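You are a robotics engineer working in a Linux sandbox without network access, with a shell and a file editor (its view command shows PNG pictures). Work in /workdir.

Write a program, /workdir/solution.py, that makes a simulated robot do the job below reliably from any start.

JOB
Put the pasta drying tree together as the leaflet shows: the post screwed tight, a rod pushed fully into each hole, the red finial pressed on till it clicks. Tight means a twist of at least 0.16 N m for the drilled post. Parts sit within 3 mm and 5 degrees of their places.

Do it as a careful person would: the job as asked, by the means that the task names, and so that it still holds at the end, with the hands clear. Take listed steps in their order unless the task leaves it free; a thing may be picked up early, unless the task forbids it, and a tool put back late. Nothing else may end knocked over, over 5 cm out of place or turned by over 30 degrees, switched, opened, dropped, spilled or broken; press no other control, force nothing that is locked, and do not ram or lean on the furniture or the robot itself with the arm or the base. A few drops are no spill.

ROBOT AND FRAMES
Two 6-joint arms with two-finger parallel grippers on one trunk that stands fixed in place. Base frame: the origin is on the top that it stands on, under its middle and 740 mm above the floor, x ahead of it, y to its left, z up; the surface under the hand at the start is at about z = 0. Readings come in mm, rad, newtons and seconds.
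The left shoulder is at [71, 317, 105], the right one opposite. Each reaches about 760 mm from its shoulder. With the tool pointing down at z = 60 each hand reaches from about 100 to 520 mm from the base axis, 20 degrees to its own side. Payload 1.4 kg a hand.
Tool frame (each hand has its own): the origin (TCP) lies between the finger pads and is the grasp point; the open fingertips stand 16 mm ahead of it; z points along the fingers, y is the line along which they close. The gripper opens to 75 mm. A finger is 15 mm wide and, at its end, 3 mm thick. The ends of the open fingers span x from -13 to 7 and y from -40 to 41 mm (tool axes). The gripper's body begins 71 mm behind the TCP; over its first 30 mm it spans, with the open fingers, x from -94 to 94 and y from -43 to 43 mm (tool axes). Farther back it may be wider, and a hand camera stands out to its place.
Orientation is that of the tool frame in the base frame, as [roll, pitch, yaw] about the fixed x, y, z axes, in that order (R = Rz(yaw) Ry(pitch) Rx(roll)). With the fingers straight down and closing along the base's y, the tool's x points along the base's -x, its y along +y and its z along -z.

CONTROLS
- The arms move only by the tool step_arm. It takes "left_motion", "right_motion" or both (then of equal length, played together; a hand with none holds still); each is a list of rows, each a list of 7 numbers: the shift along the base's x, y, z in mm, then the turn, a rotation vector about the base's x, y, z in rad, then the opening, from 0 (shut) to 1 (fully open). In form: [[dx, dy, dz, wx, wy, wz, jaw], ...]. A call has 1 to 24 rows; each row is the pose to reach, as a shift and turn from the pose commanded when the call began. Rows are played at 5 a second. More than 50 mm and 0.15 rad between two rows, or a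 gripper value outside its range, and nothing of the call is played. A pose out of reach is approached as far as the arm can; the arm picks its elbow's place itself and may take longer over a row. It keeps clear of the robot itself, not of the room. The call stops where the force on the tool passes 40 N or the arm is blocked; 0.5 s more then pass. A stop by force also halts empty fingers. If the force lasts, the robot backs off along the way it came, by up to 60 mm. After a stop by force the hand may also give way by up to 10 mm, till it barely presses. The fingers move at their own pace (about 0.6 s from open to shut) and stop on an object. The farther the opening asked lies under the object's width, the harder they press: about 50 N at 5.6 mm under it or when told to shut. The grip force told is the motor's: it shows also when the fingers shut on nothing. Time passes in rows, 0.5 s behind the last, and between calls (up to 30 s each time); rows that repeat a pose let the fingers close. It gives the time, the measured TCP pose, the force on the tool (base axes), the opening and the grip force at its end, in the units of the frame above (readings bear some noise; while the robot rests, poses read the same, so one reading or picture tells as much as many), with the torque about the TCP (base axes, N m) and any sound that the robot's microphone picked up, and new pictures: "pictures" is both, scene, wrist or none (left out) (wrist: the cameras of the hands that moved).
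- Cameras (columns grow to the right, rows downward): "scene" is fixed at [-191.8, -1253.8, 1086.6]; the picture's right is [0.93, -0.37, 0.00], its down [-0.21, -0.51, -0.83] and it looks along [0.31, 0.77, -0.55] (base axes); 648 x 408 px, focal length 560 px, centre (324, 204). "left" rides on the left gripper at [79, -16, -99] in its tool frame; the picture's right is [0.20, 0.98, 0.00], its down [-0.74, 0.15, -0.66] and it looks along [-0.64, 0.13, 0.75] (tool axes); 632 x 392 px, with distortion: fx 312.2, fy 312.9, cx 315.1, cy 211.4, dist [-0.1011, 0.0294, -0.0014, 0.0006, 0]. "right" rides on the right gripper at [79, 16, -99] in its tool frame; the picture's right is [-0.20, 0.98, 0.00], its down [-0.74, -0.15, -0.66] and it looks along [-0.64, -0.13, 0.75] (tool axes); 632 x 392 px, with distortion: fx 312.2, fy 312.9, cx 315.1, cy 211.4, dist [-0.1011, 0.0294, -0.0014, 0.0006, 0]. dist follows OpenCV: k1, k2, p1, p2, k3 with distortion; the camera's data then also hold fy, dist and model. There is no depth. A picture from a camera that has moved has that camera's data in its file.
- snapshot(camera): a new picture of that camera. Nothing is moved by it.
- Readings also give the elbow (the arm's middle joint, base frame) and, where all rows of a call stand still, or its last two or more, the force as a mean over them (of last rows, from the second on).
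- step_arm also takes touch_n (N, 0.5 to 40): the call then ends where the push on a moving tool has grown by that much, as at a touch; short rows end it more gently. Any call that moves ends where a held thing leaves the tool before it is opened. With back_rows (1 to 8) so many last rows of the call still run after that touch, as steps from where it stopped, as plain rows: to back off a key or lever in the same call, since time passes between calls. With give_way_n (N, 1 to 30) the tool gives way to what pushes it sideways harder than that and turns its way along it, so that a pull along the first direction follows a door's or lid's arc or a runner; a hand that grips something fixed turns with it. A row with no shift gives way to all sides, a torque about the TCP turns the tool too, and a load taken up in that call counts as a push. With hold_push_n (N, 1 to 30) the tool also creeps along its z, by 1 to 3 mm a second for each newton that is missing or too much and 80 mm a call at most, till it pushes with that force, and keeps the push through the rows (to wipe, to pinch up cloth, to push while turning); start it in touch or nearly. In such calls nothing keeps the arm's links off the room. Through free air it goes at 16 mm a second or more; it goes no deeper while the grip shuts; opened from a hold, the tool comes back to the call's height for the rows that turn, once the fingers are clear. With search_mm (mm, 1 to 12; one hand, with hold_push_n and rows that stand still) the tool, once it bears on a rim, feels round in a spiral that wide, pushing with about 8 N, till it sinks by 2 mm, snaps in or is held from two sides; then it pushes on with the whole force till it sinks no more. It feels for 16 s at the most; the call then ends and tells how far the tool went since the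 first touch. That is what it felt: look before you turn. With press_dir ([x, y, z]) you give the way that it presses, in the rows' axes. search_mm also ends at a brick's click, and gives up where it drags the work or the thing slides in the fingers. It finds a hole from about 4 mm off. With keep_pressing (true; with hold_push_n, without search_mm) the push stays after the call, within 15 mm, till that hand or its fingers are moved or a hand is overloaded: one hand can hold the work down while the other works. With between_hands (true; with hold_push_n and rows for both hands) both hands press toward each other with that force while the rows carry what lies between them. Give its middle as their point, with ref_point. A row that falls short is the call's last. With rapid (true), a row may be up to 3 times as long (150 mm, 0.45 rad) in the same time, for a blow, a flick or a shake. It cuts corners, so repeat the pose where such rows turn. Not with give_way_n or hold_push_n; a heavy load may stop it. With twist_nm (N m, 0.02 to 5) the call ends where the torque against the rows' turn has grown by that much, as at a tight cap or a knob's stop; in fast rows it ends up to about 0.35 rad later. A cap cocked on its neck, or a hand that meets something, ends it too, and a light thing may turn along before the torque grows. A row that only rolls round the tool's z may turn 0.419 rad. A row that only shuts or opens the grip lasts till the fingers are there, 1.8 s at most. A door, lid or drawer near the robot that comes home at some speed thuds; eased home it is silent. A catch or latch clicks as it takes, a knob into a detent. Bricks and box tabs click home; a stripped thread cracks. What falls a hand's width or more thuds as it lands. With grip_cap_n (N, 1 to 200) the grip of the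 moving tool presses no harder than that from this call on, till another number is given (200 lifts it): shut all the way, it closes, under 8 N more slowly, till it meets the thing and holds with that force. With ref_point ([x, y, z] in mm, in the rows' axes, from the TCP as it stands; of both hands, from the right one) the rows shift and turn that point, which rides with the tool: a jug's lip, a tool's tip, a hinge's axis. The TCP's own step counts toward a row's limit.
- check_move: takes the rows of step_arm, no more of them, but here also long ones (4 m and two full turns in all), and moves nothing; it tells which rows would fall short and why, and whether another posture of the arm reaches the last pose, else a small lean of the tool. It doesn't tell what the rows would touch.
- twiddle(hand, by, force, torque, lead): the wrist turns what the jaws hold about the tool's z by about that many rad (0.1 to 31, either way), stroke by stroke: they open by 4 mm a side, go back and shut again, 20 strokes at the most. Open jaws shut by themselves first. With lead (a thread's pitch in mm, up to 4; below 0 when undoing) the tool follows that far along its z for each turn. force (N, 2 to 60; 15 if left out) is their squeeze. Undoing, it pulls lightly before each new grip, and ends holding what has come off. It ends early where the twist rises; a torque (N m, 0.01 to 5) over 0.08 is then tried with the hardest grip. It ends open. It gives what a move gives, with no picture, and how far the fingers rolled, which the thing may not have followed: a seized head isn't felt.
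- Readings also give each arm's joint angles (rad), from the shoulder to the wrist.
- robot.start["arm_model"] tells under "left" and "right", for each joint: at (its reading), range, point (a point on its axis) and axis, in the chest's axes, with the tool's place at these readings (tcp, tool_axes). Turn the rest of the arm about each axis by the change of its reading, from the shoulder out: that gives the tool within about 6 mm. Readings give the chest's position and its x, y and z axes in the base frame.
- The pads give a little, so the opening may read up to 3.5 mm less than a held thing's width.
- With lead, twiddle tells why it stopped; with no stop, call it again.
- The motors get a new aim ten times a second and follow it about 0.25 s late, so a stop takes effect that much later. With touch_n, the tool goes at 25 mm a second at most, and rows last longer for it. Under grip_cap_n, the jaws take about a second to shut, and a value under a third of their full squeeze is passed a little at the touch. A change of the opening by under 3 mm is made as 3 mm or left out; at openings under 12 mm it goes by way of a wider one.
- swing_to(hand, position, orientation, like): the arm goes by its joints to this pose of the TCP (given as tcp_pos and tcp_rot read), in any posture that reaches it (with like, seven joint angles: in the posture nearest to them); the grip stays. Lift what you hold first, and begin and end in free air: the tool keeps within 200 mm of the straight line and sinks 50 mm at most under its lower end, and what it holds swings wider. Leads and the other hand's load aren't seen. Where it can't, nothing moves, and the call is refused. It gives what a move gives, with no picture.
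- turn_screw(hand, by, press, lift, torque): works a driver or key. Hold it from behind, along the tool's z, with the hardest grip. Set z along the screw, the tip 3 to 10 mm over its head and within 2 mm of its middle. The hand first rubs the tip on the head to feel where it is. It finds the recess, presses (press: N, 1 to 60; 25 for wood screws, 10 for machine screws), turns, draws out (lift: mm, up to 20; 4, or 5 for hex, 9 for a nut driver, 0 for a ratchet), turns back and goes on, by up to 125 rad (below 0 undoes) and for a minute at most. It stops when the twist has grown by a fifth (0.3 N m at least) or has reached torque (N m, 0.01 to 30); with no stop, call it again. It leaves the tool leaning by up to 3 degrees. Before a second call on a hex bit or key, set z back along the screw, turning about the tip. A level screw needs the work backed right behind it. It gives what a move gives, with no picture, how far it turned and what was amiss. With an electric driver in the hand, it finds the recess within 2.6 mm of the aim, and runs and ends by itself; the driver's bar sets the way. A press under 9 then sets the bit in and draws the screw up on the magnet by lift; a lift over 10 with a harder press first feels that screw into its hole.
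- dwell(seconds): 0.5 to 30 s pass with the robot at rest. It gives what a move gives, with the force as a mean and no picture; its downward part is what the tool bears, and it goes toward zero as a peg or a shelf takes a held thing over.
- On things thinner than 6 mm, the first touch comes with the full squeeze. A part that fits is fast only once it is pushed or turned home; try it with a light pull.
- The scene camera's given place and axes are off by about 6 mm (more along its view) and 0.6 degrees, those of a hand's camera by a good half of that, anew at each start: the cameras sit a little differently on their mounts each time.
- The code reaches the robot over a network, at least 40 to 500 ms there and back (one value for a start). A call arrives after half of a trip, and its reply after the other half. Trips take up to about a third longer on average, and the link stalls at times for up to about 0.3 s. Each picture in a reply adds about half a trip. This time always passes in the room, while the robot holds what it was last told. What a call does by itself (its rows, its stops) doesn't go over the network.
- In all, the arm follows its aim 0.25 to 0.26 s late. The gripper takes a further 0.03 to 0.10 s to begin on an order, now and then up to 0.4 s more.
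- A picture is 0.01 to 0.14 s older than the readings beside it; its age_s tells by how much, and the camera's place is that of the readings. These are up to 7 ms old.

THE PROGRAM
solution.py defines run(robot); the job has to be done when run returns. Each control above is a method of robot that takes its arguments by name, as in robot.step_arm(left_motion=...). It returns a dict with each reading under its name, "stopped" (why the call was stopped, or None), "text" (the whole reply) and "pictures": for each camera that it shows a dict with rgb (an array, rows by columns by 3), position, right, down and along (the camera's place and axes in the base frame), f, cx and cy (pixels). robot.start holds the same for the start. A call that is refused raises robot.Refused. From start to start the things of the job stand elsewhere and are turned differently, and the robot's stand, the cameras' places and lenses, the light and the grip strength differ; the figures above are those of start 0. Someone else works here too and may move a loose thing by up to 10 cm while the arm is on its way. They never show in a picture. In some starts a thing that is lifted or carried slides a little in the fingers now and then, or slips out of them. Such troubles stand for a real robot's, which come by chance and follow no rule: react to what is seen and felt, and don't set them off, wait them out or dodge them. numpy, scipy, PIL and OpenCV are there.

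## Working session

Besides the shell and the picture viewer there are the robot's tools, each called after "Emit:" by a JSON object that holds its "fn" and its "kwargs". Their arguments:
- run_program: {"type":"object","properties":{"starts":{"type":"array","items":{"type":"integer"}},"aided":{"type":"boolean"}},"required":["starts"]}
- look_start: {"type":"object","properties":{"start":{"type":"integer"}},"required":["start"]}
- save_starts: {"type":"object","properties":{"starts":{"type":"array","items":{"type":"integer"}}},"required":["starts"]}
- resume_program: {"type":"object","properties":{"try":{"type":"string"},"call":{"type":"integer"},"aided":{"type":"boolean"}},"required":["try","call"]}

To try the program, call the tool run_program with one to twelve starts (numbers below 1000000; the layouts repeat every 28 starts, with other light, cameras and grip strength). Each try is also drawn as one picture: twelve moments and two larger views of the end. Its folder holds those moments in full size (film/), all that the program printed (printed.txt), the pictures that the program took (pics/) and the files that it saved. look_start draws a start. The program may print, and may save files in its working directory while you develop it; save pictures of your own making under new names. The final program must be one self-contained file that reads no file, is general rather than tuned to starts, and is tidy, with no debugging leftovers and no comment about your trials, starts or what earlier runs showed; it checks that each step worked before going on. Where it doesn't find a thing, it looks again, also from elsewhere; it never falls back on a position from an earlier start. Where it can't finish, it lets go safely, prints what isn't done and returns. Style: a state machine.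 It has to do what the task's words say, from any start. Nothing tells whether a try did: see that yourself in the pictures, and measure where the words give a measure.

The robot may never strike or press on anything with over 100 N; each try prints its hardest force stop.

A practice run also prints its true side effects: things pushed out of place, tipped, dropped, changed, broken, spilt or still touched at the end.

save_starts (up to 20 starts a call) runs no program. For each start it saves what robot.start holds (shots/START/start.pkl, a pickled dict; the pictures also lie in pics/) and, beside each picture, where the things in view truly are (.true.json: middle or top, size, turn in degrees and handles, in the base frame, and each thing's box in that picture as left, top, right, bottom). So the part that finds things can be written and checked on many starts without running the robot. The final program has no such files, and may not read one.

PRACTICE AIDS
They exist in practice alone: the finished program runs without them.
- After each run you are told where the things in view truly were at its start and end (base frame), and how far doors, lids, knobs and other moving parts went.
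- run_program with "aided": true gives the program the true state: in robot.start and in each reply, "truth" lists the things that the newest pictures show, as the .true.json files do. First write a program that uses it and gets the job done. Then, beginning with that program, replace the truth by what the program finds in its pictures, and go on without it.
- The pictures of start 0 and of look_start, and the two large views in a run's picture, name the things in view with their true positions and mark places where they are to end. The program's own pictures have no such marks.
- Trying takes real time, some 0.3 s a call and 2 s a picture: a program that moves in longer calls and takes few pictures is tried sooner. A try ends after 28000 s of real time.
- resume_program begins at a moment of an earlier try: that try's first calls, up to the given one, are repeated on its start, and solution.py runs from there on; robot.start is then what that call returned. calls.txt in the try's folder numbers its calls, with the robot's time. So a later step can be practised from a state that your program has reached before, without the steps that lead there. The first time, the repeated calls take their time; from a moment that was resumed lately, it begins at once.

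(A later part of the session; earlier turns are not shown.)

```bash
cd /workdir; sed -n 296,412p src/i_job.py; cat src/h_tree.py
```

```text
                grips.append(self.rod_grip(hand, view))
            camera = trusted(view)
            camera.views[0].screens = view.screens + ROD.capsules(arm.pose @ grips[-1])
            fit_together(bodies + [camera], (10, 6, 3, 2, 1.5, 1))
            if not bodies[0].plain():
                raise Trouble("the next hole isn't seen")
            gaping.append(gapes(view, bodies[0].T @ hole_frame(k)))
            #: V > 2 and say('   tip in tool', rod_ends(grips[-1])[0], 'hole', apply(bodies[0].T, hole_mouth(k)), heading((bodies[0].T @ hole_frame(k))[:3, 2]) / DEG)
            return bodies[0].T @ ready @ inv(grips[-1]), (bodies[0].T @ ready)[:3, 2], rod_ends(grips[-1])[0]

        self.go(hand, self.world.reach(hand, self.post @ ready @ pose(p=25 * EZ) @ inv(arm.grip), 0.02), floor=35)
        aligned, out, tip = self.enter(hand, measure, (2.0, 1.2, 0.3))
        if gaping[-1]:
            raise Trouble("the rod's tip is beside the hole")
        self.entry = aligned[:3, :3], out, tip, FREE_DEPTH
        return self.push_rod

    def regrip_rod(self):
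        """Takes a fresh grip on a rod that sticks half way, with its end close to the palm."""
        hand, grasp = self.pusher, lengthwise(self.around, LONG_TAIL)
        grasp = grasp._replace(back=grasp.back * 0.95)
        T = self.post @ seated_rod(self.filled, self.proud)
        self.go(hand, self.world.reach(hand, T @ grasp.T @ pose(p=grasp.back), 0.0), grasp.jaw, floor=35)
        seated = self.see_rod(self.look(hand))[1]
        T = T if seated is None else seated @ pose(p=self.proud * EZ)
        self.close_on(hand, ROD, T @ grasp.T, grasp)
        tool = self.arms[hand].pose
        self.entry = tool[:3, :3], T[:3, 2], apply(inv(tool), rod_ends(T)[0]), HOLE_DEPTH - self.proud
        self.needed += 5
        return self.push_rod

    def push_rod(self):
        """Twists the rod to and fro and pushes it against the holder, harder and harder till it moves and then till it stops."""
        pusher, holder = self.arms[self.pusher], self.arms[self.holder]
        axes, out, tip, first = self.entry
        held, point = holder.q, apply(inv(holder.pose) @ pusher.pose, tip)
        axes, out = holder.pose[:3, :3].T @ axes, out @ holder.pose[:3, :3]
        force, depth, sliding = 8.0, first, None if self.proud is None else self.needed

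        def pushes(push, twist=0.0):
            twisted, way = rot(out * twist) @ axes, holder.pose[:3, :3] @ out
            q = ik(self.pusher, holder.pose @ pose(twisted, point - out * (depth - first) - twisted @ tip))
            if q is None:
                raise Trouble("the rod is out of reach")
            return {self.pusher: (q, -way * push, tip), self.holder: (held, way * push * HOLDER_SHARE, point)}

        for _ in range(30):
            self.rig.jiggle([pushes(force if row in (4, 8) else min(force, self.allowed), side * ROD_TWIST)
                             for row, side in enumerate((0, 0, 1, 1, -1, -1, 1, 1, -1, -1, 0))])
            tool = inv(holder.pose) @ pusher.pose
            astray = norm(across(tool[:3, 3] + axes @ tip - point, out))
            #: LOG.append('%.0f:%.0f' % (force, first + (point - apply(tool, tip)) @ out) + ('(%.0f)' % astray) * int(astray > 4))
            if astray > 15:
                break
            before, depth = depth, first + (point - apply(tool, tip)) @ out
            if sliding or depth > first + 7:
                sliding, self.proud, pusher.grasp = sliding or force, max(HOLE_DEPTH - depth, 0), lengthwise(0, LONG_TAIL)
                self.needed = sliding
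                pusher.carry()
            utmost = min(1.4 * self.allowed, HARDEST_HEAVE) if sliding else self.allowed
            home = depth > HOLE_DEPTH - 4 and depth - before < 2.5 and force >= sliding + 3
            if home or depth > HOLE_DEPTH + 6 or depth - before < 0.5 and force >= utmost:
                break
            if depth - before < 7:
                force = min(force + 3, utmost)
        #: say('  push', *LOG, 'H', (holder.pose - fk(self.holder, held))[:3, 3]); LOG.clear()
        if not sliding:
            self.rig.lean(pushes(3.0))
            raise Trouble("the rod doesn't go in")
        self.rig.relax(*HANDS)
        self.let_go(self.pusher)
        self.withdraw(self.pusher)
        self.let_go(self.holder)
        return self.check_rod

    def see_rod(self, view):
        """Fits the tree with the rod that sticks in the next hole.

        Returns the post's pose, the rod's as if it were home, and how far it stands out; None for what doesn't show."""
        bodies, halfway = self.tree_bodies(), 14.0
        rod = Body(ROD_SIDES, self.post @ seated_rod(self.filled, halfway), [0.3, 0.3, 0, 0.03, 0.03, 0], -EZ * 74, carrier=bodies[0])
        fit_together(bodies + [rod, trusted(view)], (12, 6, 3, 2, 1.5))
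        if not bodies[0].plain(0.5):
            raise Trouble("the tree isn't where it was")
        if gapes(view, bodies[0].T @ hole_frame(self.filled)):
            return bodies[0].T, None, None
        screens = view.screens + [c for body in bodies for c in body.part.capsules(body.T)]
        points, normal, offset, distinct = end_offsets(view, rod.T, 20, screens)
        slides, proud = np.arange(-60, 61), None
        if rod.plain(0.4, 10) and (distinct > 0.5).any():
            moves = (view.project(points[0] + np.outer(slides, rod.T[:3, 2])) - view.project(points[0])) @ normal[0]
            proud = halfway + np.interp(offset[0], moves, slides)
        return bodies[0].T, backed(rod.T, halfway), proud

    def look_across(self, rod, rise):
        return self.look_at(self.pusher, apply(rod, np.outer([-80, 75, 90, 105], EZ)), 200,
                            lambda o: 3 * abs(o @ rod[:3, 2]) + 2 * abs(elevation(o) - rise), ["rod", "post"])

    def check_rod(self):
        """Looks from the side at how far the rod stands out, till two looks, or one and the push, agree on whether it is home."""
        self.place_tree(self.post)
        T = self.post @ seated_rod(self.filled, self.proud)
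        told, misses = [self.proud], 0
        for rise in (0.9, 0.4, 1.3, 0.7, 1.1):
            post, seated, proud = self.see_rod(self.look_across(T, rise))
            misses += seated is None
            if misses > 1:
                self.proud, self.rods, self.last_seen = None, [], T[:3, 3]
                raise Trouble("the rod has fallen from its hole")
            told += [] if proud is None or proud < -3.5 else [proud]
            home = np.array(told) < 3.2
            if max(home.sum(), (~home).sum()) > 1 + misses:
                break
        else:
            raise Trouble("the rod's end isn't seen")
        #: say('  rod', _n(self.rig), self.filled, 'needed', self.needed, 'of', self.allowed, 'proud', np.array(told), rise, [round(norm(np.array(t[1])[:2] - p[1][:2]) - 74, 1) for t in last_true(self, 'rod') for p in last_true(self, 'post') if abs(t[1][2] - 136 - 18 * self.filled) < 8])
        if home.mean() > 0.5:


# ----------------------------------------------------------- working the tree

CROWN = pose(p=EZ * (POST_LENGTH + COLLAR_END))
POST_DEPTH, POST_BACK, POST_JAW = 4.0, -55 * EZ, 66.0
ROD_SLANT, ROD_TWIST, LONG_TAIL, ROD_JAW, FINIAL_JAW = 12 * DEG, 0.2, 64.0, 34.0, 58.0
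PITCHES, GIVING_PITCH, UPRIGHT_PITCH = np.arange(-180, 180, 7.2) * DEG, -125 * DEG, 55 * DEG
ROUND_ABOUT = np.vstack([13 * ring(5), 26 * ring(9)])
HARDEST_PUSH, HARDEST_HEAVE, HOLDER_SHARE, TREE_WEIGHT = 34.0, 38.0, 0.78, 6.5


def lengthwise(around, tail=42.0):
    """The grasp for pushing a rod: nearly along it, with that much of its upper end between the fingers."""
    T = pose(rot(EZ * around), EZ * (ROD_LENGTH / 2 - tail)) @ FLIP @ pose(rot(-EY * ROD_SLANT)) @ pose(p=6 * EX)
    return Grasp(0.0, T, (tail + 30) * T[2, :3], ROD_JAW + 6)


def fit_to_push(grip):
    """Whether a rod lies in the hand much as that grasp has it."""
    return angle(grip[:3, 2], lengthwise(0).T[2, :3]) < 0.15 and grip[2, 3] > 15


def on_finial(around, pitch, skew=0.0):
    return Grasp(0.0, crosswise(0, around, pitch, 8) @ pose(rot(EZ * skew)) @ pose(p=2 * EX), -50 * EZ, FINIAL_JAW)


def on_post(post, height, yaw, pitch):
    """A tool pose round the standing post; yaw is the tool's heading in the base frame."""
    return post @ crosswise(height, yaw - heading(post[:3, 0]), pitch, POST_DEPTH)


def tree_things(post, filled):
    return {"post": POST.capsules(post), "rods": [c for k in range(filled) for c in ROD.capsules(post @ seated_rod(k))]}


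def wide_berth(post, spare=0):
    """A capsule round the tree, however it is turned."""
    return moved_capsule(post, capsule(EZ * 140, EZ * 230, ROD_LENGTH + spare))


class TreeWork(Hands):
    """Seeing, holding and turning the tree. The hand nearer to it is the holder, the other the pusher.

    filled counts the rods that are home; proud is how far the next one stands out, once it sticks in its hole."""

    def __init__(self, robot):
        super().__init__(robot)
        self.post, self.tight, self.filled, self.proud, self.crowned = None, False, 0, None, False
        self.holder, self.pusher = HANDS

    def stood_up(self, post):
        return turned(post, turn_onto(post[:3, 2], self.world.up), apply(post, EZ * 150))

    def place_tree(self, post):
        post = self.stood_up(post)
        self.post = shifted(post, self.world.up * (FOOT_HEIGHT - self.world.height(post[:3, 3])))
        self.world.things.update(tree_things(self.post, self.filled))
        self.world.things["rod"] = [] if self.proud is None else ROD.capsules(self.post @ seated_rod(self.filled, self.proud))
        self.world.things["finial"] = FINIAL.capsules(self.post @ CROWN @ pose(p=8 * EZ)) if self.crowned else []

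    def tree_bodies(self, turn=0.08):
        """The tree as bodies to fit, the post first."""
        post = Body(drilled(range(self.filled, HOLES)) if self.tight else POST, self.post, [4, 4, 3, 0.008, 0.008, turn], EZ * 150)
        rods = [Body(ROD, self.post @ seated_rod(k), [0.3, 0.3, 0.7, 0.018, 0.018, 0], -EZ * 60, carrier=post)
                for k in range(self.filled)]
        foot = Body(FOOT, self.post, [0.3, 0.3, 0.3 if self.tight else 5, 0, 0, 0], carrier=post)
        return [post, foot] + rods

    def see_tree(self, *views, swing=0.0):
        """Corrects the tree's place, and its turn by as much as swing. Returns the fitted bodies."""
        bodies = self.tree_bodies(0.0 if swing else 0.08)[:2 if swing else None]
        fit_widely(bodies + [trusted(*views)], (12, 6, 3, 2, 1.5), ROUND_ABOUT)
        if not (bodies[0].plain(0.35 if swing else 0.55) or bodies[0].plain(0.7, 12)):
            raise Trouble("the tree isn't where it was")
        if swing:
            self.place_tree(self.best_turned(views, bodies[0].T, swing))
            return self.see_tree(*views)
        self.place_tree(bodies[0].T)
        return bodies

    def best_turned(self, views, post, swing):
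        """The post's pose that agrees best with the views, of fits that start from turns up to swing."""
        results = []
        for turn in np.linspace(-swing, swing, 2 * int(swing / 0.12) + 1):
            self.place_tree(post @ pose(rot(EZ * turn)))
            bodies = self.tree_bodies()
            fit_together(bodies + [trusted(*views)], (12, 6, 3, 1.5))
            T = bodies[0].T
            score = sum(body.evidence() for body in bodies) - 8 * angle(T[:3, 0], post[:3, 0]) / swing ** 2
            if self.filled < HOLES:
                score += 10 * hole_contrast(views, T, [0.0], range(self.filled, HOLES))[0]
            results.append((score, T))
        return max(results, key=lambda result: result[0])[1]

    def swing_path(self, hand, T):
        """The way to another pose for a hand whose open fingers are round the post; None if there is none."""
        arm = self.arms[hand]
        if arm.grasp is None or norm(apply(inv(self.post), arm.pose[:3, 3])[:2]) > 20:
            return None
        path = self.world.straight(hand, arm.pose, T, EZ * POST_DEPTH)
        return None if path is None or self.world.gaps(hand, path, touch=["post"], floor=25).min() < 4 else path

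    def grip_post(self, hand, height, yaw, pitch):
        T = on_post(self.post, height, yaw, pitch)
        swing = self.swing_path(hand, T)
        if swing is None:
            self.go(hand, self.world.reach(hand, T @ pose(p=POST_BACK), 0.02), POST_JAW, floor=25)
        else:
            self.rig.follow(hand, swing, 0.9)
        self.see_tree(self.look(hand))
        self.close_on(hand, POST, on_post(self.post, height, yaw, pitch), Grasp(0, None, POST_BACK, POST_JAW))

    def plan_stroke(self, hand, wanted, drift, watched=False):
        """The grip from which a hand can draw the post aside by drift and turn it the farthest, clockwise above 0.

        Unless it watches, the other hand stands aside. Returns the angle and the grip's height, yaw and pitch, or None."""
        world, way, plans = self.world, np.copysign(1, wanted), []
        yaws = heading(self.post[:3, 3] - ARM_BASE[hand]) + way * np.arange(1.7, -1.71, -0.1)
        mate = self.arms[OTHER[hand]]
        other = world.body(mate.hand, mate.q if watched else ASIDE[mate.hand], mate.width, NOTHING) + [0, 0, 0, 15]
        allow = dict(width=POST_JAW, held=NOTHING, other=other, touch=["post"], floor=25)
        for height, pitch in itertools.product((180, 225, 264), (0.1, 0.35, 0.6)):
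            poses = [on_post(self.post, height, yaw, pitch) for yaw in yaws]
            qs = [None if world.reach(hand, shifted(T, drift), 0.1) is None else world.reach(hand, T, 0.1) for T in poses] + [None]
            for first, T in enumerate(poses):
                last = first
                while qs[last] is not None and (last - first - 1) / 10 < abs(wanted):
                    things = tree_things(self.post @ pose(rot(EZ * (yaws[last] - yaws[first]))), self.filled)
                    if (last - first) % 3 == 0 and world.gaps(hand, qs[last], things=things, **allow) < 6:
                        break
                    last += 1
                if last > first:
                    turn = min(abs(wanted), (last - first - 1) / 10)
                    worth = turn - height / 3000 - pitch / 5 - 0.03 * max(q[4] ** 2 for q in qs[first:last])
                    plans.append((worth, way * turn, height, yaws[first], pitch))
        for _, turn, *place in sorted(plans, reverse=True):
            T = on_post(self.post, *place)
            if world.approach(hand, T, POST_BACK, 6, **allow) is not None or self.swing_path(hand, T) is not None:
                return turn, place
        return None

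    def best_stroke(self, wanted, drift):
        """The empty hand that can make the most of a stroke, by preference the holder, and its plan."""
        plans = {hand: self.plan_stroke(hand, wanted, drift) for hand in HANDS if not self.arms[hand].part}
        if not any(plans.values()):
            raise Trouble("no room to turn the post")
        hand = max((h for h in plans if plans[h]), key=lambda h: abs(plans[h][0]) + 0.3 * (h == self.holder))
        return hand, plans[hand]

    def stroke(self, hand, plan, press, drift):
        """Turns the post while pressing it down and drawing it aside by drift."""
        arm, (turn, place) = self.arms[hand], plan
        self.grip_post(hand, *place)
        start, up = arm.pose, self.world.up
        poses = [shifted(turned(start, rot(-up * turn * t), apply(start, EZ * POST_DEPTH)), t * drift)
                 for t in np.linspace(0, 1, 5 + int(abs(turn) / 0.1))]
        self.rig.follow(hand, ik_all(hand, np.array(poses)), 0.8 if norm(drift) < 10 * abs(turn) else 0.3, push=(-up * press, EZ * POST_DEPTH))
        self.rig.lean({hand: (ik(hand, shifted(arm.pose, up * ((start - arm.pose)[:3, 3] @ up))), np.zeros(3), np.zeros(3))})
        self.place_tree(arm.pose @ inv(start) @ self.post)
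        self.let_go(hand)

    def shift_tree(self, turn, drift):
        """Turns and slides the tree by one stroke, with its weight taken off the foot."""
        hand, plan = self.best_stroke(turn, drift)
        self.stand_aside(OTHER[hand])
        self.stroke(hand, plan, -TREE_WEIGHT - self.filled * ROD.weight, drift)
        self.see_tree(self.look(hand), swing=0.5)

    def plan_push(self, post, grip):
        """The strongest way to push a rod into the next hole.

        Returns the force that it allows, the holder's height, yaw and pitch, and the rod's turn about itself."""
        world, k = self.world, self.filled
        hole, things = post @ hole_frame(k), tree_things(post, k)
        out, holds, pushes = hole[:3, 2], [], []
        allow = dict(held=NOTHING, other=NOTHING, things=things, floor=35)
        for around in np.arange(0, 360, 15) * DEG:
            paths = [world.approach(self.pusher, post @ seated_rod(k) @ pose(rot(EZ * (around + twist))) @ inv(grip),
                                    back * grip[:3, 2], margin, spare, width=width, **allow)
                     for twist, back, margin, spare, width in [(0, LONG_TAIL + 26, 8, 0.1, ROD_JAW)] +
                     [(side * ROD_TWIST, HOLE_DEPTH, 4, 0.02, ROD.width) for side in (-1, 1)]]
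            if all(path is not None for path in paths):
                force = min(world.strength(self.pusher, q, -out, grip[:3, 3]) for q in paths[0][1:])
                pushes.append((force, 3 * slack(paths[0]).min(), np.vstack(paths), around))
        allow.update(things=tree_things(post, k + 1), touch=["post"], floor=25)
        for yaw, (rise, pitch) in itertools.product(np.arange(-100, 101, 10) * DEG + heading(out),
                                                    [(18, 0.0), (20, 0.17), (23, 0.35)] if pushes else []):
            place = min(hole_mouth(k)[2] + rise, POST_LENGTH - 7), yaw, pitch
            T = on_post(post, *place)
            path = world.approach(self.holder, T, POST_BACK, 3, 0.1, width=POST_JAW, **allow)
            room = 0 if path is None else world.gaps(self.holder, path[-1], POST.width, **allow)[0]
            if room > 1:
                force = world.strength(self.holder, path[-1], out, apply(inv(T), hole[:3, 3])) / HOLDER_SHARE
                force = min(force, 22 / max(abs(out @ level(yaw)), 0.1))
                holds.append((force, 3 * slack(path).min() + 1.5 * min(room, 4.5), world.body(self.holder, path[-1], POST_JAW, NOTHING), place))

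        def worth(pair):
            return min(pair[0][0], pair[1][0], HARDEST_PUSH) + sum(0.03 * force + ease for force, ease, _, _ in pair)

        for push, hold in sorted(itertools.product(pushes, holds), key=worth, reverse=True)[:60]:
            if world.gaps(self.pusher, push[2], ROD_JAW, NOTHING, hold[2], floor=0, things={}).min() > 8:
                return min(push[0], hold[0], HARDEST_PUSH), hold[3], push[3]
        return 0.0, None, None

    def plan_crown(self, hand, grip):
        """The easiest tool pose that puts the finial in its place with this grip; None if there is none."""
        world, plans = self.world, []
        for turn in np.arange(0, 360, 10) * DEG:
            T = self.post @ CROWN @ pose(rot(EZ * turn)) @ inv(grip)
            paths = [world.approach(hand, T, back, 8, 0.1, width=FINIAL_JAW, held=NOTHING, other=NOTHING, touch=["post"])
                     for back in (40 * world.up @ T[:3, :3], -40 * EZ)]
            if all(path is not None for path in paths):
                plans.append((min(slack(np.vstack(paths)).min(), 0.4) - 0.2 * abs(paths[0][0, 4]), T))
        return max(plans, key=lambda plan: plan[0], default=(0, None))[1]

    def crowning_pitches(self, hand):
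        """The pitches of the grips with which this hand can set the finial on, with something to spare."""
        fits = [self.plan_crown(hand, inv(on_finial(0, pitch).T)) is not None for pitch in PITCHES]
        return PITCHES[ndimage.binary_erosion(fits)]

    def watching_place(self, hand, poses, *sight):
        """A viewpoint that leaves the other hand room for these poses; None if there is none."""
        self.world.things["sweep"] = [moved_capsule(T, capsule(WRIST[:3], [x, 0, -100], 55)) for T in poses for x in (-60, 65)]
        watch = self.world.viewpoint(hand, *sight)
        del self.world.things["sweep"]
        return watch

    def plan_press(self, top):
        """The strongest way to press down on a point with shut fingertips: force, hand, tool axes and fingertip."""
        world, plans, hull = self.world, [], np.vstack(finger_hulls(0)[:2])
        for hand, yaw, pitch, roll in itertools.product(HANDS, np.arange(-1.3, 1.31, 0.1), np.arange(0.6, 1.5, 0.08), np.arange(-2, 2.1, 0.2)):
            axes = tool_axes(heading(top - ARM_BASE[hand]) + yaw, pitch, roll)
            tip = hull[(hull @ axes[2] + hull[:, 2] / 20).argmin()]
            T = pose(axes, top - axes @ tip)
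            q = world.reach(hand, T, 0.1) if tip[2] > 0 else None
            if q is not None:
                plans.append((world.strength(hand, q, -world.up, tip), hand, T, tip))
        for force, hand, T, tip in sorted(plans, key=lambda plan: -plan[0]):
            if world.approach(hand, T, 25 * world.up @ T[:3, :3], 12, width=20, other=NOTHING, touch=["finial"]) is not None:
                return min(force, HARDEST_PUSH), hand, T[:3, :3], tip
        raise Trouble("the finial's top is out of reach")
```

```bash
cd /workdir; cat src/g_hands.py; cat dev/t63.py; cat dev/t61.py; cat oo; nproc
```

```text
# ------------------------------------------------------- what the hands can do

ASIDE = {h: np.array([0.7 * SIDE[h], -0.45, 0.15, 1.15, 0, 0]) for h in HANDS}
TABLE_SPOTS = np.array([[x, y, 15] for x in (140, 350, 560) for y in range(-660, 700, 220) if (x, y) != (140, 0)], float)

# A way to take a part: how much it is disliked, the tool's pose in the part's axes,
# the step back in tool axes from which the hand comes, and the opening with which it comes.
Grasp = collections.namedtuple("Grasp", "cost T back jaw")


def crosswise(along, around, pitch, depth):
    """A tool pose across a cylinder, in the cylinder's axes; the camera is towards its lower end.

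    The tool points the way around, dips by pitch towards that end, and has the axis depth ahead of its TCP."""
    z = level(around)
    return backed(pose(np.column_stack([-EZ, np.cross(EZ, z), z]) @ rot(EY * pitch), EZ * along), depth)


def elevation(out):
    return np.arcsin(out[2])


def nearer_hand(point):
    return min(HANDS, key=lambda hand: norm(point - ARM_BASE[hand]))


class Hands:
    """Planned moves, looks and grasps."""

    def __init__(self, robot):
        self.rig = Rig(robot)
        self.arms, self.world, self.vacated = self.rig.arms, World(self.rig), []

    def carrier(self, part):
        return next((hand for hand in HANDS if self.arms[hand].part is part), None)

    def go(self, hand, q, jaw=None, oust=True, **allow):
        """Moves through free air; with oust, the other hand makes way if it must and can."""
        if q is None:
            raise Trouble(f"the {hand} arm can't reach")
        self.withdraw(hand)
        allow["width"] = max(self.arms[hand].width, jaw or 0)
        other, path = OTHER[hand], None
        if oust and (other not in self.rig.touching or self.arms[other].jaw):
            if self.world.gaps(hand, q, **allow) >= min(25, self.world.gaps(hand, q, other=NOTHING, **allow)):
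                path = self.world.route(hand, q, 300, **allow)
            if path is None:
                self.go(other, ASIDE[other], oust=False)
        if path is None:
            path = self.world.route(hand, q, 2000, **allow)
        self.rig.follow(hand, path, 0.75 if self.arms[hand].part is POST else 1.0, jaw)

    def stand_aside(self, hand):
        if abs(self.arms[hand].q - ASIDE[hand]).max() > 0.1:
            self.go(hand, ASIDE[hand])

    def slide(self, hand, T, pace=0.4, **options):
        self.rig.follow(hand, self.world.straight(hand, self.arms[hand].pose, T, spare=0.0), pace, **options)

    def look(self, hand):
        view = self.rig.look(hand)
        view.screens = self.world.screens(hand)
        return view

    def look_at(self, hand, points, distance, dislike, touch=()):
        arm = self.arms[hand]
        self.withdraw(hand)
        self.go(hand, self.world.viewpoint(hand, points, distance, dislike, touch), None if arm.part else OPEN, False)
        view = self.look(hand)
        view.screens += arm.part.capsules(arm.pose @ arm.grip) if arm.part else []
        return view

    def search(self, finder, near):
        """Looks over the table, ever farther from a place, till finder makes something of the views."""
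        spots = TABLE_SPOTS + self.world.random.normal(0, 30, TABLE_SPOTS.shape) * [1, 1, 0]
        spots = [near * [1, 1, 0]] * 3 + sorted(spots, key=lambda spot: norm(spot - near))
        free = [hand for hand in HANDS if hand not in self.rig.touching and not self.arms[hand].part]
        views = []
        for i, spot in enumerate(spots):
            hand = min(free, key=lambda h: norm(spot - ARM_BASE[h]))
            if OTHER[hand] in free:
                self.stand_aside(OTHER[hand])
            out = unit(EZ + 0.45 * level(2.1 * i))
            q = self.world.viewpoint(hand, spot + 70 * ring(5), 300, lambda o: 2 * angle(o, out))
            if q is not None:
                self.go(hand, q, OPEN)
                views.append(self.look(hand))
            if views and i in (2, 7, 14, len(spots) - 1):
                found = finder(views)
                if found:
                    return found
        raise Trouble("a part is nowhere to be seen")

    def close_on(self, hand, part, T, grasp):
        """Advances from the step back to a pose and grips there."""
        arm = self.arms[hand]
        arm.grasp = grasp
        self.rig.touching.add(hand)
        self.slide(hand, T, 0.3)
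        self.rig.set_jaw(hand, 0)
        if not arm.holds(part):
            raise Trouble(f"the {hand} hand missed the {part.name}")

    def let_go(self, hand):
        arm = self.arms[hand]
        self.rig.set_jaw(hand, arm.grasp.jaw if arm.grasp else OPEN)
        arm.carry()

    def leave(self, hand, grasp):
        """Lets go of a part that its seat now bears; grasp tells the way out."""
        arm = self.arms[hand]
        arm.carry()
        arm.grasp = grasp
        self.rig.relax(hand)
        self.let_go(hand)

    def withdraw(self, hand):
        """Backs out of a grasp, turning a little if the straight way is shut. After a failure the next try goes less far."""
        arm = self.arms[hand]
        if arm.grasp is None:
            return
        clear, ways = arm.pose @ pose(p=arm.grasp.back), []
        for size in np.linspace(0, 0.4, 80):
            turn = self.world.random.normal(0, size, 3) * [1, 0.6, 0.3]
            path = self.world.straight(hand, arm.pose, clear @ pose(rot(turn)), spare=0.0)
            if path is not None:
                gap = self.world.gaps(hand, path, held=NOTHING, touch=["table", "post", "rod"], floor=0).min()
                ways.append((min(gap, 6) - 10 * norm(turn), path))
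        arm.grasp = arm.grasp._replace(back=0.6 * arm.grasp.back)
        self.rig.follow(hand, max(ways, key=lambda way: way[0], default=(0, None))[1], 0.5, rest=0)
        arm.grasp = None
        self.rig.touching.discard(hand)

    def plan_pick(self, hand, part, T, grasps, neighbours):
        """The best liked grasp that a hand can make on a lying part, with its fingers clear of the neighbours."""
        best = None
        for grasp in sorted(grasps, key=lambda g: g.cost):
            if best and best.cost <= grasp.cost:
                break
            allow = dict(width=grasp.jaw, held=NOTHING, other=NOTHING, touch=["table", "loose " + part.name])
            path = self.world.approach(hand, T @ grasp.T, grasp.back, 6, 0.05, floor=0, **allow)
            if path is not None:
                centres, radii = arm_spheres(hand, path, grasp.jaw)
                cost = grasp.cost + max(0, 3 - (capsule_gaps(centres, neighbours) - radii).min()) / 2
                cost += max(0, 12 - self.world.gaps(hand, path, floor=25, **allow).min()) / 3 + 20 * max(0, 0.1 - slack(path).min())
                best = min(best or grasp._replace(cost=cost), grasp._replace(cost=cost), key=lambda g: g.cost)
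        return best

    def pick(self, hand, seen, part, grasp):
        """Takes up a lying part, after fitting it to a last look from close by."""
        arm, q = self.arms[hand], ik(hand, seen.T @ grasp.T @ pose(p=grasp.back))
        centres, radii = arm_spheres(hand, q, OPEN)
        self.go(hand, q, grasp.jaw, floor=min(35, (self.world.height(centres) - radii).min()))
        self.world.things.pop("loose " + part.name, None)
        fit_together([seen, trusted(self.look(hand))], (8, 4, 2))
        if not seen.plain(0.6, 16):
            raise Trouble(f"the {part.name} isn't where it was")
        self.close_on(hand, part, seen.T @ grasp.T, grasp)
        arm.carry(part, part.centred(inv(arm.pose) @ seen.T))
        self.vacated += part.capsules(seen.T)
        arm.grasp = grasp._replace(back=(grasp.back + 60 * self.world.up @ arm.pose[:3, :3]) / 2)
        self.withdraw(hand)
        if not arm.holds(part):
            raise Trouble(f"the {part.name} didn't come along")

    def meetings(self, giver, grasps):
        """Random pairs of a pose of the giving hand and a grasp that the other hand can reach, the easiest first."""
        world, taker, arm = self.world, OTHER[giver], self.arms[giver]
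        tools = random_turns(world.random, 100000)
        tools[:, :3, 3] = world.random.uniform([140, -420, 90], [520, 420, 460], (len(tools), 3))
        given = ik_all(giver, tools)
        easy = np.flatnonzero(world.within(giver, tools, given, 0.15))[:6000]
        easy = easy[world.gaps(giver, given[easy], OPEN, other=NOTHING) > 20].repeat(60)
        tools, given, choice = tools[easy], given[easy], world.random.integers(len(grasps), size=len(easy))
        targets = tools @ arm.grip @ np.array([grasp.T for grasp in grasps])[choice]
        taken = ik_all(taker, targets)
        cost = sum(np.maximum(0, 0.4 - slack(q)) + 0.15 * q[:, 4] ** 2 for q in (given, taken))
        cost += 0.05 * abs((given - arm.q) * JOINT_COST).max(1) + tools[:, 2, 3] / 200 + abs(tools[:, 1, 3]) / 600
        cost += np.array([grasp.cost for grasp in grasps])[choice]
        easy = np.flatnonzero(world.within(taker, targets, taken, 0.15))
        return [(tools[i], grasps[choice[i]]) for i in easy[np.argsort(cost[easy])]]

    def plan_meeting(self, giver, offer):
        """Where the other hand can take a part over, by one of the grasps that offer() draws at random; None if nowhere."""
        world, taker, arm = self.world, OTHER[giver], self.arms[giver]

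        def room(grasp):
            moments = [(0, 0, arm.width), (14, 0, arm.width)] + [(0, t, grasp.jaw) for t in np.linspace(0, 1, 7)]
            return min(tool_gap(giver, arm.width + eased, arm.grip @ grasp.T @ pose(p=t * grasp.back), width) for eased, t, width in moments)

        offers = [(grasp, room(grasp)) for grasp in (offer() for _ in range(600))]
        least = 4.5 if arm.part is FINIAL else 1.0
        grasps = [grasp._replace(cost=grasp.cost + max(0, least + 5 - gap) / 6) for grasp, gap in offers if gap > least]
        for tool, grasp in self.meetings(giver, grasps) if grasps else ():
            giving = world.approach(giver, tool, -55 * EZ, 15, width=OPEN, held=NOTHING, other=NOTHING)
            taking = world.approach(taker, tool @ arm.grip @ grasp.T, grasp.back, 20, width=grasp.jaw, other=NOTHING)
            if giving is not None and taking is not None:
                palm = world.body(giver, giving[-1], arm.width, NOTHING)[:FIRST_FINGER_BALL]
                if world.gaps(taker, taking, grasp.jaw, other=palm).min() > 18:
                    return giving[-1], taking[0], grasp
        return None

    def hand_over(self, giver, given, waiting, grasp):
        taker = OTHER[giver]
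        giving, taking = self.arms[giver], self.arms[taker]
        part = giving.part
        self.go(giver, given)
        self.go(taker, waiting, grasp.jaw, False)
        seen = self.in_hand(giver)
        fit_together([seen, trusted(self.look(giver))], (10, 6, 3, 2))
        theirs = loose(self.look(giver))
        seen = Body(part, seen.T if seen.plain() else giving.pose @ giving.grip, seen.spread / 2, seen.about, carrier=theirs)
        fit_widely([seen, theirs, trusted(self.look(taker))], (8, 5, 3, 2, 1.5), 6 * np.vstack([np.eye(3), -np.eye(3)]))
        if not seen.plain():
            raise Trouble(f"the {part.name} isn't seen in the {giver} hand")
        self.rig.touching.add(giver)
        self.close_on(taker, part, seen.T @ grasp.T, grasp)
        taking.carry(part, part.centred(inv(taking.pose) @ seen.T))
        giving.carry()
        taking.grasp, giving.grasp = None, Grasp(0, None, -55 * EZ, part.width + 16)
        self.let_go(giver)
        self.withdraw(giver)
        self.rig.touching.clear()
        if not taking.holds(part):
            raise Trouble(f"the {part.name} was lost between the hands")

    def enter(self, hand, measure, sunk):
        """Pecks at a seat till the carried part has sunk into it: by sunk[0] at once, or by the next values after a drag or two.

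        measure() tells the tool pose that puts the part on the seat's mouth, the way out, and the part's end in tool axes.
        Returns what it told last."""
        arm = self.arms[hand]
        arm.bias = np.zeros(6)

        def offset():
            mouth, out, end = told = measure()
            off = apply(arm.pose, end) - apply(mouth, end)
            #: say('  off', _n(self.rig), across(off, out), 'depth', -off @ out)
            return told, across(off, out), -off @ out

        mouth, out, end = measure()
        for _ in range(8):
            arm.grasp = Grasp(0, None, 25 * out @ arm.pose[:3, :3], arm.width + 25)
            self.rig.creep(hand, shifted(mouth, 4 * out), out, end)
            (mouth, out, end), aside, depth = offset()
            if norm(aside) > 1.8:
                continue
            self.rig.touching.add(hand)
            self.rig.press(hand, out * (depth - 4) - aside / 2, [-2.5 * out], end)
            for least, drag in zip(sunk, (2.0, 3.0, None)):
                told, aside, depth = offset()
                if depth > least + np.clip(1.5 * norm(aside) - 2, 0, 3.5) and norm(aside) < 7:
                    return told
                if drag is None or norm(aside) > 5:
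                    break
                self.rig.press(hand, np.zeros(3), [-unit(aside) * drag, np.zeros(3)], end)
            self.withdraw(hand)
            self.rig.shake_down(hand)
            mouth, out, end = measure()
        raise Trouble(f"the {arm.part.name} doesn't find its seat")

    def in_hand(self, hand):
        """The carried part as a body that may have slid between the pads."""
        arm = self.arms[hand]
        if not arm.holds(arm.part):
            raise Trouble(f"the {arm.part.name} has slipped out")
        spread = [4, 0.8, 4, 0.08 if arm.part is FINIAL else 0.012, 0.08, 0.03]
        return Body(arm.part, arm.pose @ arm.grip, spread, inv(arm.grip)[:3, 3], pinched=arm.part is ROD)

    def lay_down(self, hand, avoid):
        """Sets the carried part on the table, as flat as the grip allows, clear of these capsules and best where a part has lain."""
        world, arm, options = self.world, self.arms[hand], []
        for _ in range(4000):
            T = pose(tool_axes(*world.random.uniform([-2, 0, -2.4], [2, 1.5, 2.4])), world.random.uniform([200, -500, 0], [470, 500, 0]))
            T = shifted(T, -world.up * (world.height(apply(T, arm.held[:, :3])) - arm.held[:, 3]).min())
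            spots = apply(T, arm.held[:, :3])
            if world.reach(hand, T) is not None and capsule_gaps(spots, avoid).min() > 45:
                options.append(((world.height(spots) + capsule_gaps(spots, self.vacated) / 4).mean(), T))
        for _, T in sorted(options, key=lambda option: option[0]):
            back = 70 * world.up @ T[:3, :3]
            path = world.approach(hand, T, back, other=NOTHING, touch=["table"], floor=25)
            if path is not None:
                self.go(hand, path[0])
                self.rig.touching.add(hand)
                arm.grasp = Grasp(0, None, back, arm.width + 20)
                self.slide(hand, T, 0.15)
                self.let_go(hand)
                return self.withdraw(hand)
        raise Trouble(f"no place to lay the {arm.part.name} down")
exec(open('/workdir/dev/off.py').read())
for run in sys.argv[1:]:
  L=load_log(run,False);print('==',run);R=[i for i,(n,a,r) in enumerate(L) if a.get('rapid') and 'left_motion' in a and 'right_motion' in a]
  for g in [i for i in R if i-1 not in R]:
    e=g
    while e+1 in R:e+=1
    out=[]
    for i in list(range(g-1,e+1))+[e+3]:
      if L[i][0]!='step_arm':i-=1
      r=L[i][2];T=r.get('truth',[]);p=[t for t in T if t['name']=='drilled post']
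      Rr=[t for t in T if t['name']=='beech rod' and t['centre'][2]>120]
      if not Rr or not p:continue
      p=p[0];t=max(Rr,key=lambda t:t['centre'][2]);k=round((t['centre'][2]-136)/18);d=np.array(t['centre'][:2])-p['centre'][:2];a_=(p['yaw']-90+40*k)*DEG
      al=d@level(a_)[:2];lat=d@level(a_+np.pi/2)[:2];way=level(a_)*np.sign(al);h='left' if way[1]>0 else 'right'
      F=np.array(r.get(h+'_mean force',r[h+'_force']))
      out.append('%2.0f,%2.0f,%2.0f F%4.1f'%(abs(al)-74,lat*np.sign(al),t['centre'][2]-136-18*k,F@way))
    print(g,k,'L' if t['centre'][2]-136-18*k<-1.5 else ' ',' | '.join(out))
exec(open('/workdir/dev/off.py').read())
for run in sys.argv[1:]:
  L=load_log(run,False);S=collections.defaultdict(list)
  for i,(n,a,r) in enumerate(L):
    T=r.get('truth',[]) 
    if n!='snapshot':continue
    p=[t for t in T if t['name']=='drilled post']
    if not p or abs(p[0]['centre'][2]-168)>1:continue
    p=p[0]
    for t in T:
        if t['name']=='beech rod' and t['centre'][2]>120:
            k=round((t['centre'][2]-136)/18);d=np.array(t['centre'][:2])-p['centre'][:2];a_=(p['yaw']-90+40*k)*DEG
            al=d@level(a_)[:2];lat=d@level(a_+np.pi/2)[:2]
            if abs(lat)<8 and 70<abs(al)<78:S[k].append((i,abs(al)-74,lat*np.sign(al),t['centre'][2]-136-18*k,(t['yaw']-p['yaw']-40*k)%180-90,t.get('tilt') or 0))
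  print('==',run)
  for k in sorted(S):
    A=np.array(S[k]);parts=[A[:3],A[3:10],A[10:25],A[25:]]
    print(k,' | '.join('%4.1f %4.1f %4.1f %4.1f r%3.0f-%3.0f'%(*P[:,1:5].mean(0),P[:,5].min(),P[:,5].max()) for P in parts if len(P)))
#!/bin/bash
# oo [run] : very compact log
cd /workdir; ./o $1 | grep -v "^ stroke\|^ left \|^ plan\|^ screwed\|^> check\|^ grain\|^ post \|^ finial -\?[0-9]\|^$\|^ press [0-9.]* \[.*\] \[\]" | sed 's/ H \[.*//; s/needed.*proud//' | awk '/^ off/{printf " %s x%d", $1, NF-1; next} /^ push/{printf "%s", $0; next} {print}' | cut -c1-230
2
```

```bash
cd /workdir; ls runs | grep -E "start(44|50)"; python3 dev/t63.py 041_start50 041_start32 2>&1 | cut -c1-250; grep -h "push" runs/041_start50/out.txt | cut -c1-150 | head -30
```

```text
038_start44
040_start50
041_start50
042_start50
043_start50
== 041_start50
237 0 L 28,-3,-1 F 5.9 | 27,-4,-1 F 6.2 | 22,-4, 0 F 5.3 | 17,-3,-1 F 7.4 |  8,-3,-1 F 8.7 |  0,-2, 0 F 8.4 |  0,-2, 0 F14.6 |  0,-2,-2 F-1.6
293 1 L 25, 0, 0 F 1.9 | 11,-3, 0 F-0.1 |  3, 1, 0 F-0.1 |  1,-0, 0 F 5.0 |  1,-1, 0 F 9.7 |  1,-0,-2 F-1.6
354 2   28,-1, 0 F 6.9 | 24,-1, 0 F 1.7 | 20,-1, 0 F 3.4 | 12, 0, 0 F 3.9 |  5,-1, 1 F 5.4 |  0, 0, 1 F 6.5 |  0, 1, 0 F14.0 |  0, 0, 0 F-1.5
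408 3   29, 2, 0 F 4.6 | 24,-0, 0 F 3.7 | 21, 1, 1 F 3.8 | 14,-2, 0 F 5.2 |  5,-4, 1 F 5.3 |  1,-1, 1 F 7.8 |  0,-0, 1 F16.9 |  0,-0, 0 F-2.3
473 4   27, 0, 0 F 5.4 | 24,-0, 0 F 2.3 | 18,-1, 0 F 3.8 |  8,-3, 0 F 2.3 |  0,-0, 0 F 4.2 |  0,-1, 0 F10.1 | -1,-1, 0 F-1.8
537 5 L 28,-0, 0 F 3.6 | 23,-1, 0 F 0.7 | 10,-3,-1 F-0.1 |  4,-0,-1 F-1.1 |  1,-1,-1 F 5.1 | -0, 1, 0 F10.7 |  0, 0,-2 F-1.6
560 5 L  0, 0,-2 F 4.0 |  1,-1,-2 F 8.2 |  0,-2,-1 F10.1 |  0,-2,-1 F12.2 |  0,-2,-1 F16.6 |  0,-2,-1 F17.8 |  0,-2,-1 F18.3 |  0,-2,-1 F21.5 |  0,-2,-1 F23.5 | -0,-3,-2 F-2.7
633 6   28,-2,-1 F 8.6 | 28,-5, 0 F 6.3 | 28,-4, 0 F 7.9 | 24,-4, 0 F 6.8 | 18,-4, 0 F 8.0 | 14,-4, 1 F 7.7 |  5,-1, 1 F10.2 |  1,-1, 1 F12.3 |  1, 0, 0 F18.4 | -0,-0, 0 F-3.8
698 7 L 29,-1, 0 F 2.3 | 28,-0, 0 F 3.9 | 25,-2, 0 F 4.2 | 19,-2, 0 F 4.9 | 13,-2, 0 F 6.3 |  7,-2, 1 F 6.1 |  2, 0, 1 F 7.5 |  1, 1, 0 F15.9 |  1,-0,-2 F-1.7
759 8 L 28,-2, 0 F 4.6 | 28,-1, 0 F 5.2 | 23,-1, 0 F 4.6 | 17,-2, 0 F 5.4 |  9,-2, 1 F 5.3 |  3,-0, 1 F 5.6 |  2, 1, 0 F10.6 |  3, 1,-3 F-3.2
== 041_start32
254 0   28,-0, 0 F 6.3 | 25, 0, 0 F 6.6 | 19,-1, 0 F 7.2 | 14,-1, 0 F 8.6 |  6,-1, 0 F10.5 |  1,-0, 0 F11.7 |  1,-0, 0 F21.2 |  1,-0, 0 F-2.5
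308 1   29, 3, 2 F 4.1 | 28, 3, 1 F 7.1 | 25, 1, 1 F 9.5 | 18, 1, 1 F 8.1 | 10,-0, 1 F 8.3 |  1, 0, 1 F 8.4 | -0, 0, 0 F14.8 | -0, 0, 0 F-1.4
365 2   28,-0, 0 F 4.6 | 25,-2, 0 F 3.1 | 18,-1, 0 F 3.0 |  8,-2, 0 F 5.4 |  1,-1, 1 F 5.6 | -0,-1, 0 F12.3 | -0, 0, 0 F-2.0
421 3   28, 1, 0 F 4.0 | 28, 2, 0 F 9.3 | 22, 1, 0 F 4.5 | 15, 0, 1 F 5.6 |  8, 1, 1 F 4.3 |  1, 1, 1 F 4.4 | -0, 1, 0 F13.2 |  1, 0, 0 F-2.6
479 4   28, 2, 1 F 2.7 | 26, 0, 0 F 6.0 | 23, 0, 0 F 3.9 | 16, 1, 1 F 5.2 |  8, 0, 1 F 4.1 | -0, 0, 1 F 4.6 |  1, 1, 0 F11.7 |  1, 2, 0 F-3.0
542 5   29, 1, 0 F 2.6 | 28, 1, 0 F 4.0 | 23, 1, 0 F 1.7 | 19,-1, 1 F 2.6 | 10,-2, 0 F 4.3 |  3,-1, 1 F 3.0 |  0, 1, 1 F 8.2 |  0, 1, 0 F13.4 |  0, 1, 0 F-3.4
608 6   28, 2, 0 F 3.6 | 28, 1, 0 F 4.2 | 28, 1, 0 F 8.0 | 28,-0, 0 F10.1 | 22,-0, 0 F 7.5 | 15,-1, 0 F 7.5 |  9,-1, 0 F 6.8 |  2,-1, 0 F 6.6 |  0, 2, 0 F16.7 |  0, 2, 0 F-4.7
676 7   29, 1, 1 F 3.0 | 28, 2, 0 F 7.3 | 26,-1, 0 F 5.4 | 21, 0, 0 F 5.8 | 16, 0, 0 F 6.5 |  9, 1, 1 F 6.6 |  2, 2, 1 F 6.6 |  1, 3, 0 F13.9 |  1, 2, 0 F-3.0
740 8   28,-0, 0 F 4.5 | 28,-0, 0 F 6.4 | 28,-0, 1 F 9.3 | 23,-1, 0 F 7.6 | 18,-2, 0 F 7.5 |  9,-1, 1 F 7.9 |  1, 1, 1 F 6.5 |  1, 1, 0 F13.0 |  1, 1, 0 F-3.1
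  push 8:5 11:9 14:15 17:24 17:32 17:33 H [-0.9  1.1  0.5]
> push_rod 246 t476 r827
  push 8:19(4) 8:27 8:30 11:30 H [-4.6  4.7  0.5]
> push_rod 300 t577 r1037
  push 8:7 11:12 14:20 14:27 14:32 17:32 H [0.1 1.1 0.2]
> push_rod 363 t713 r1339
  push 8:6 11:10 14:17 17:26 17:31 20:32 H [-1.9  2.5  1. ]
> push_rod 417 t825 r1609
  push 8:7 11:13 14:23 14:31 14:32 H [-2.   3.7  0.7]
> push_rod 481 t944 r1875
  push 8:9 11:22(4) 11:27 14:32 17:32 H [-11.2   9.1   0.8]
> push_rod 545 t1076 r2164
  push 8:28 11:28 14:28 17:28 20:28 23:28 26:28 29:29 H [ 2.4 -0.8  1.3]
> push_rod 571 t1134 r2318
  push 8:4 11:5 14:8 17:14 20:21 23:29 23:33 26:34(6) H [-2.6  4.   1.3]
> push_rod 644 t1276 r2619
  push 8:5 11:8 14:14 17:21 17:27 20:33 23:33 H [-2.6  2.2  2. ]
> push_rod 708 t1409 r2920
  push 8:4 11:8 14:15 17:24 17:31 17:31 H [-4.   4.1  1.7]
> push_rod 768 t1531 r3193
```

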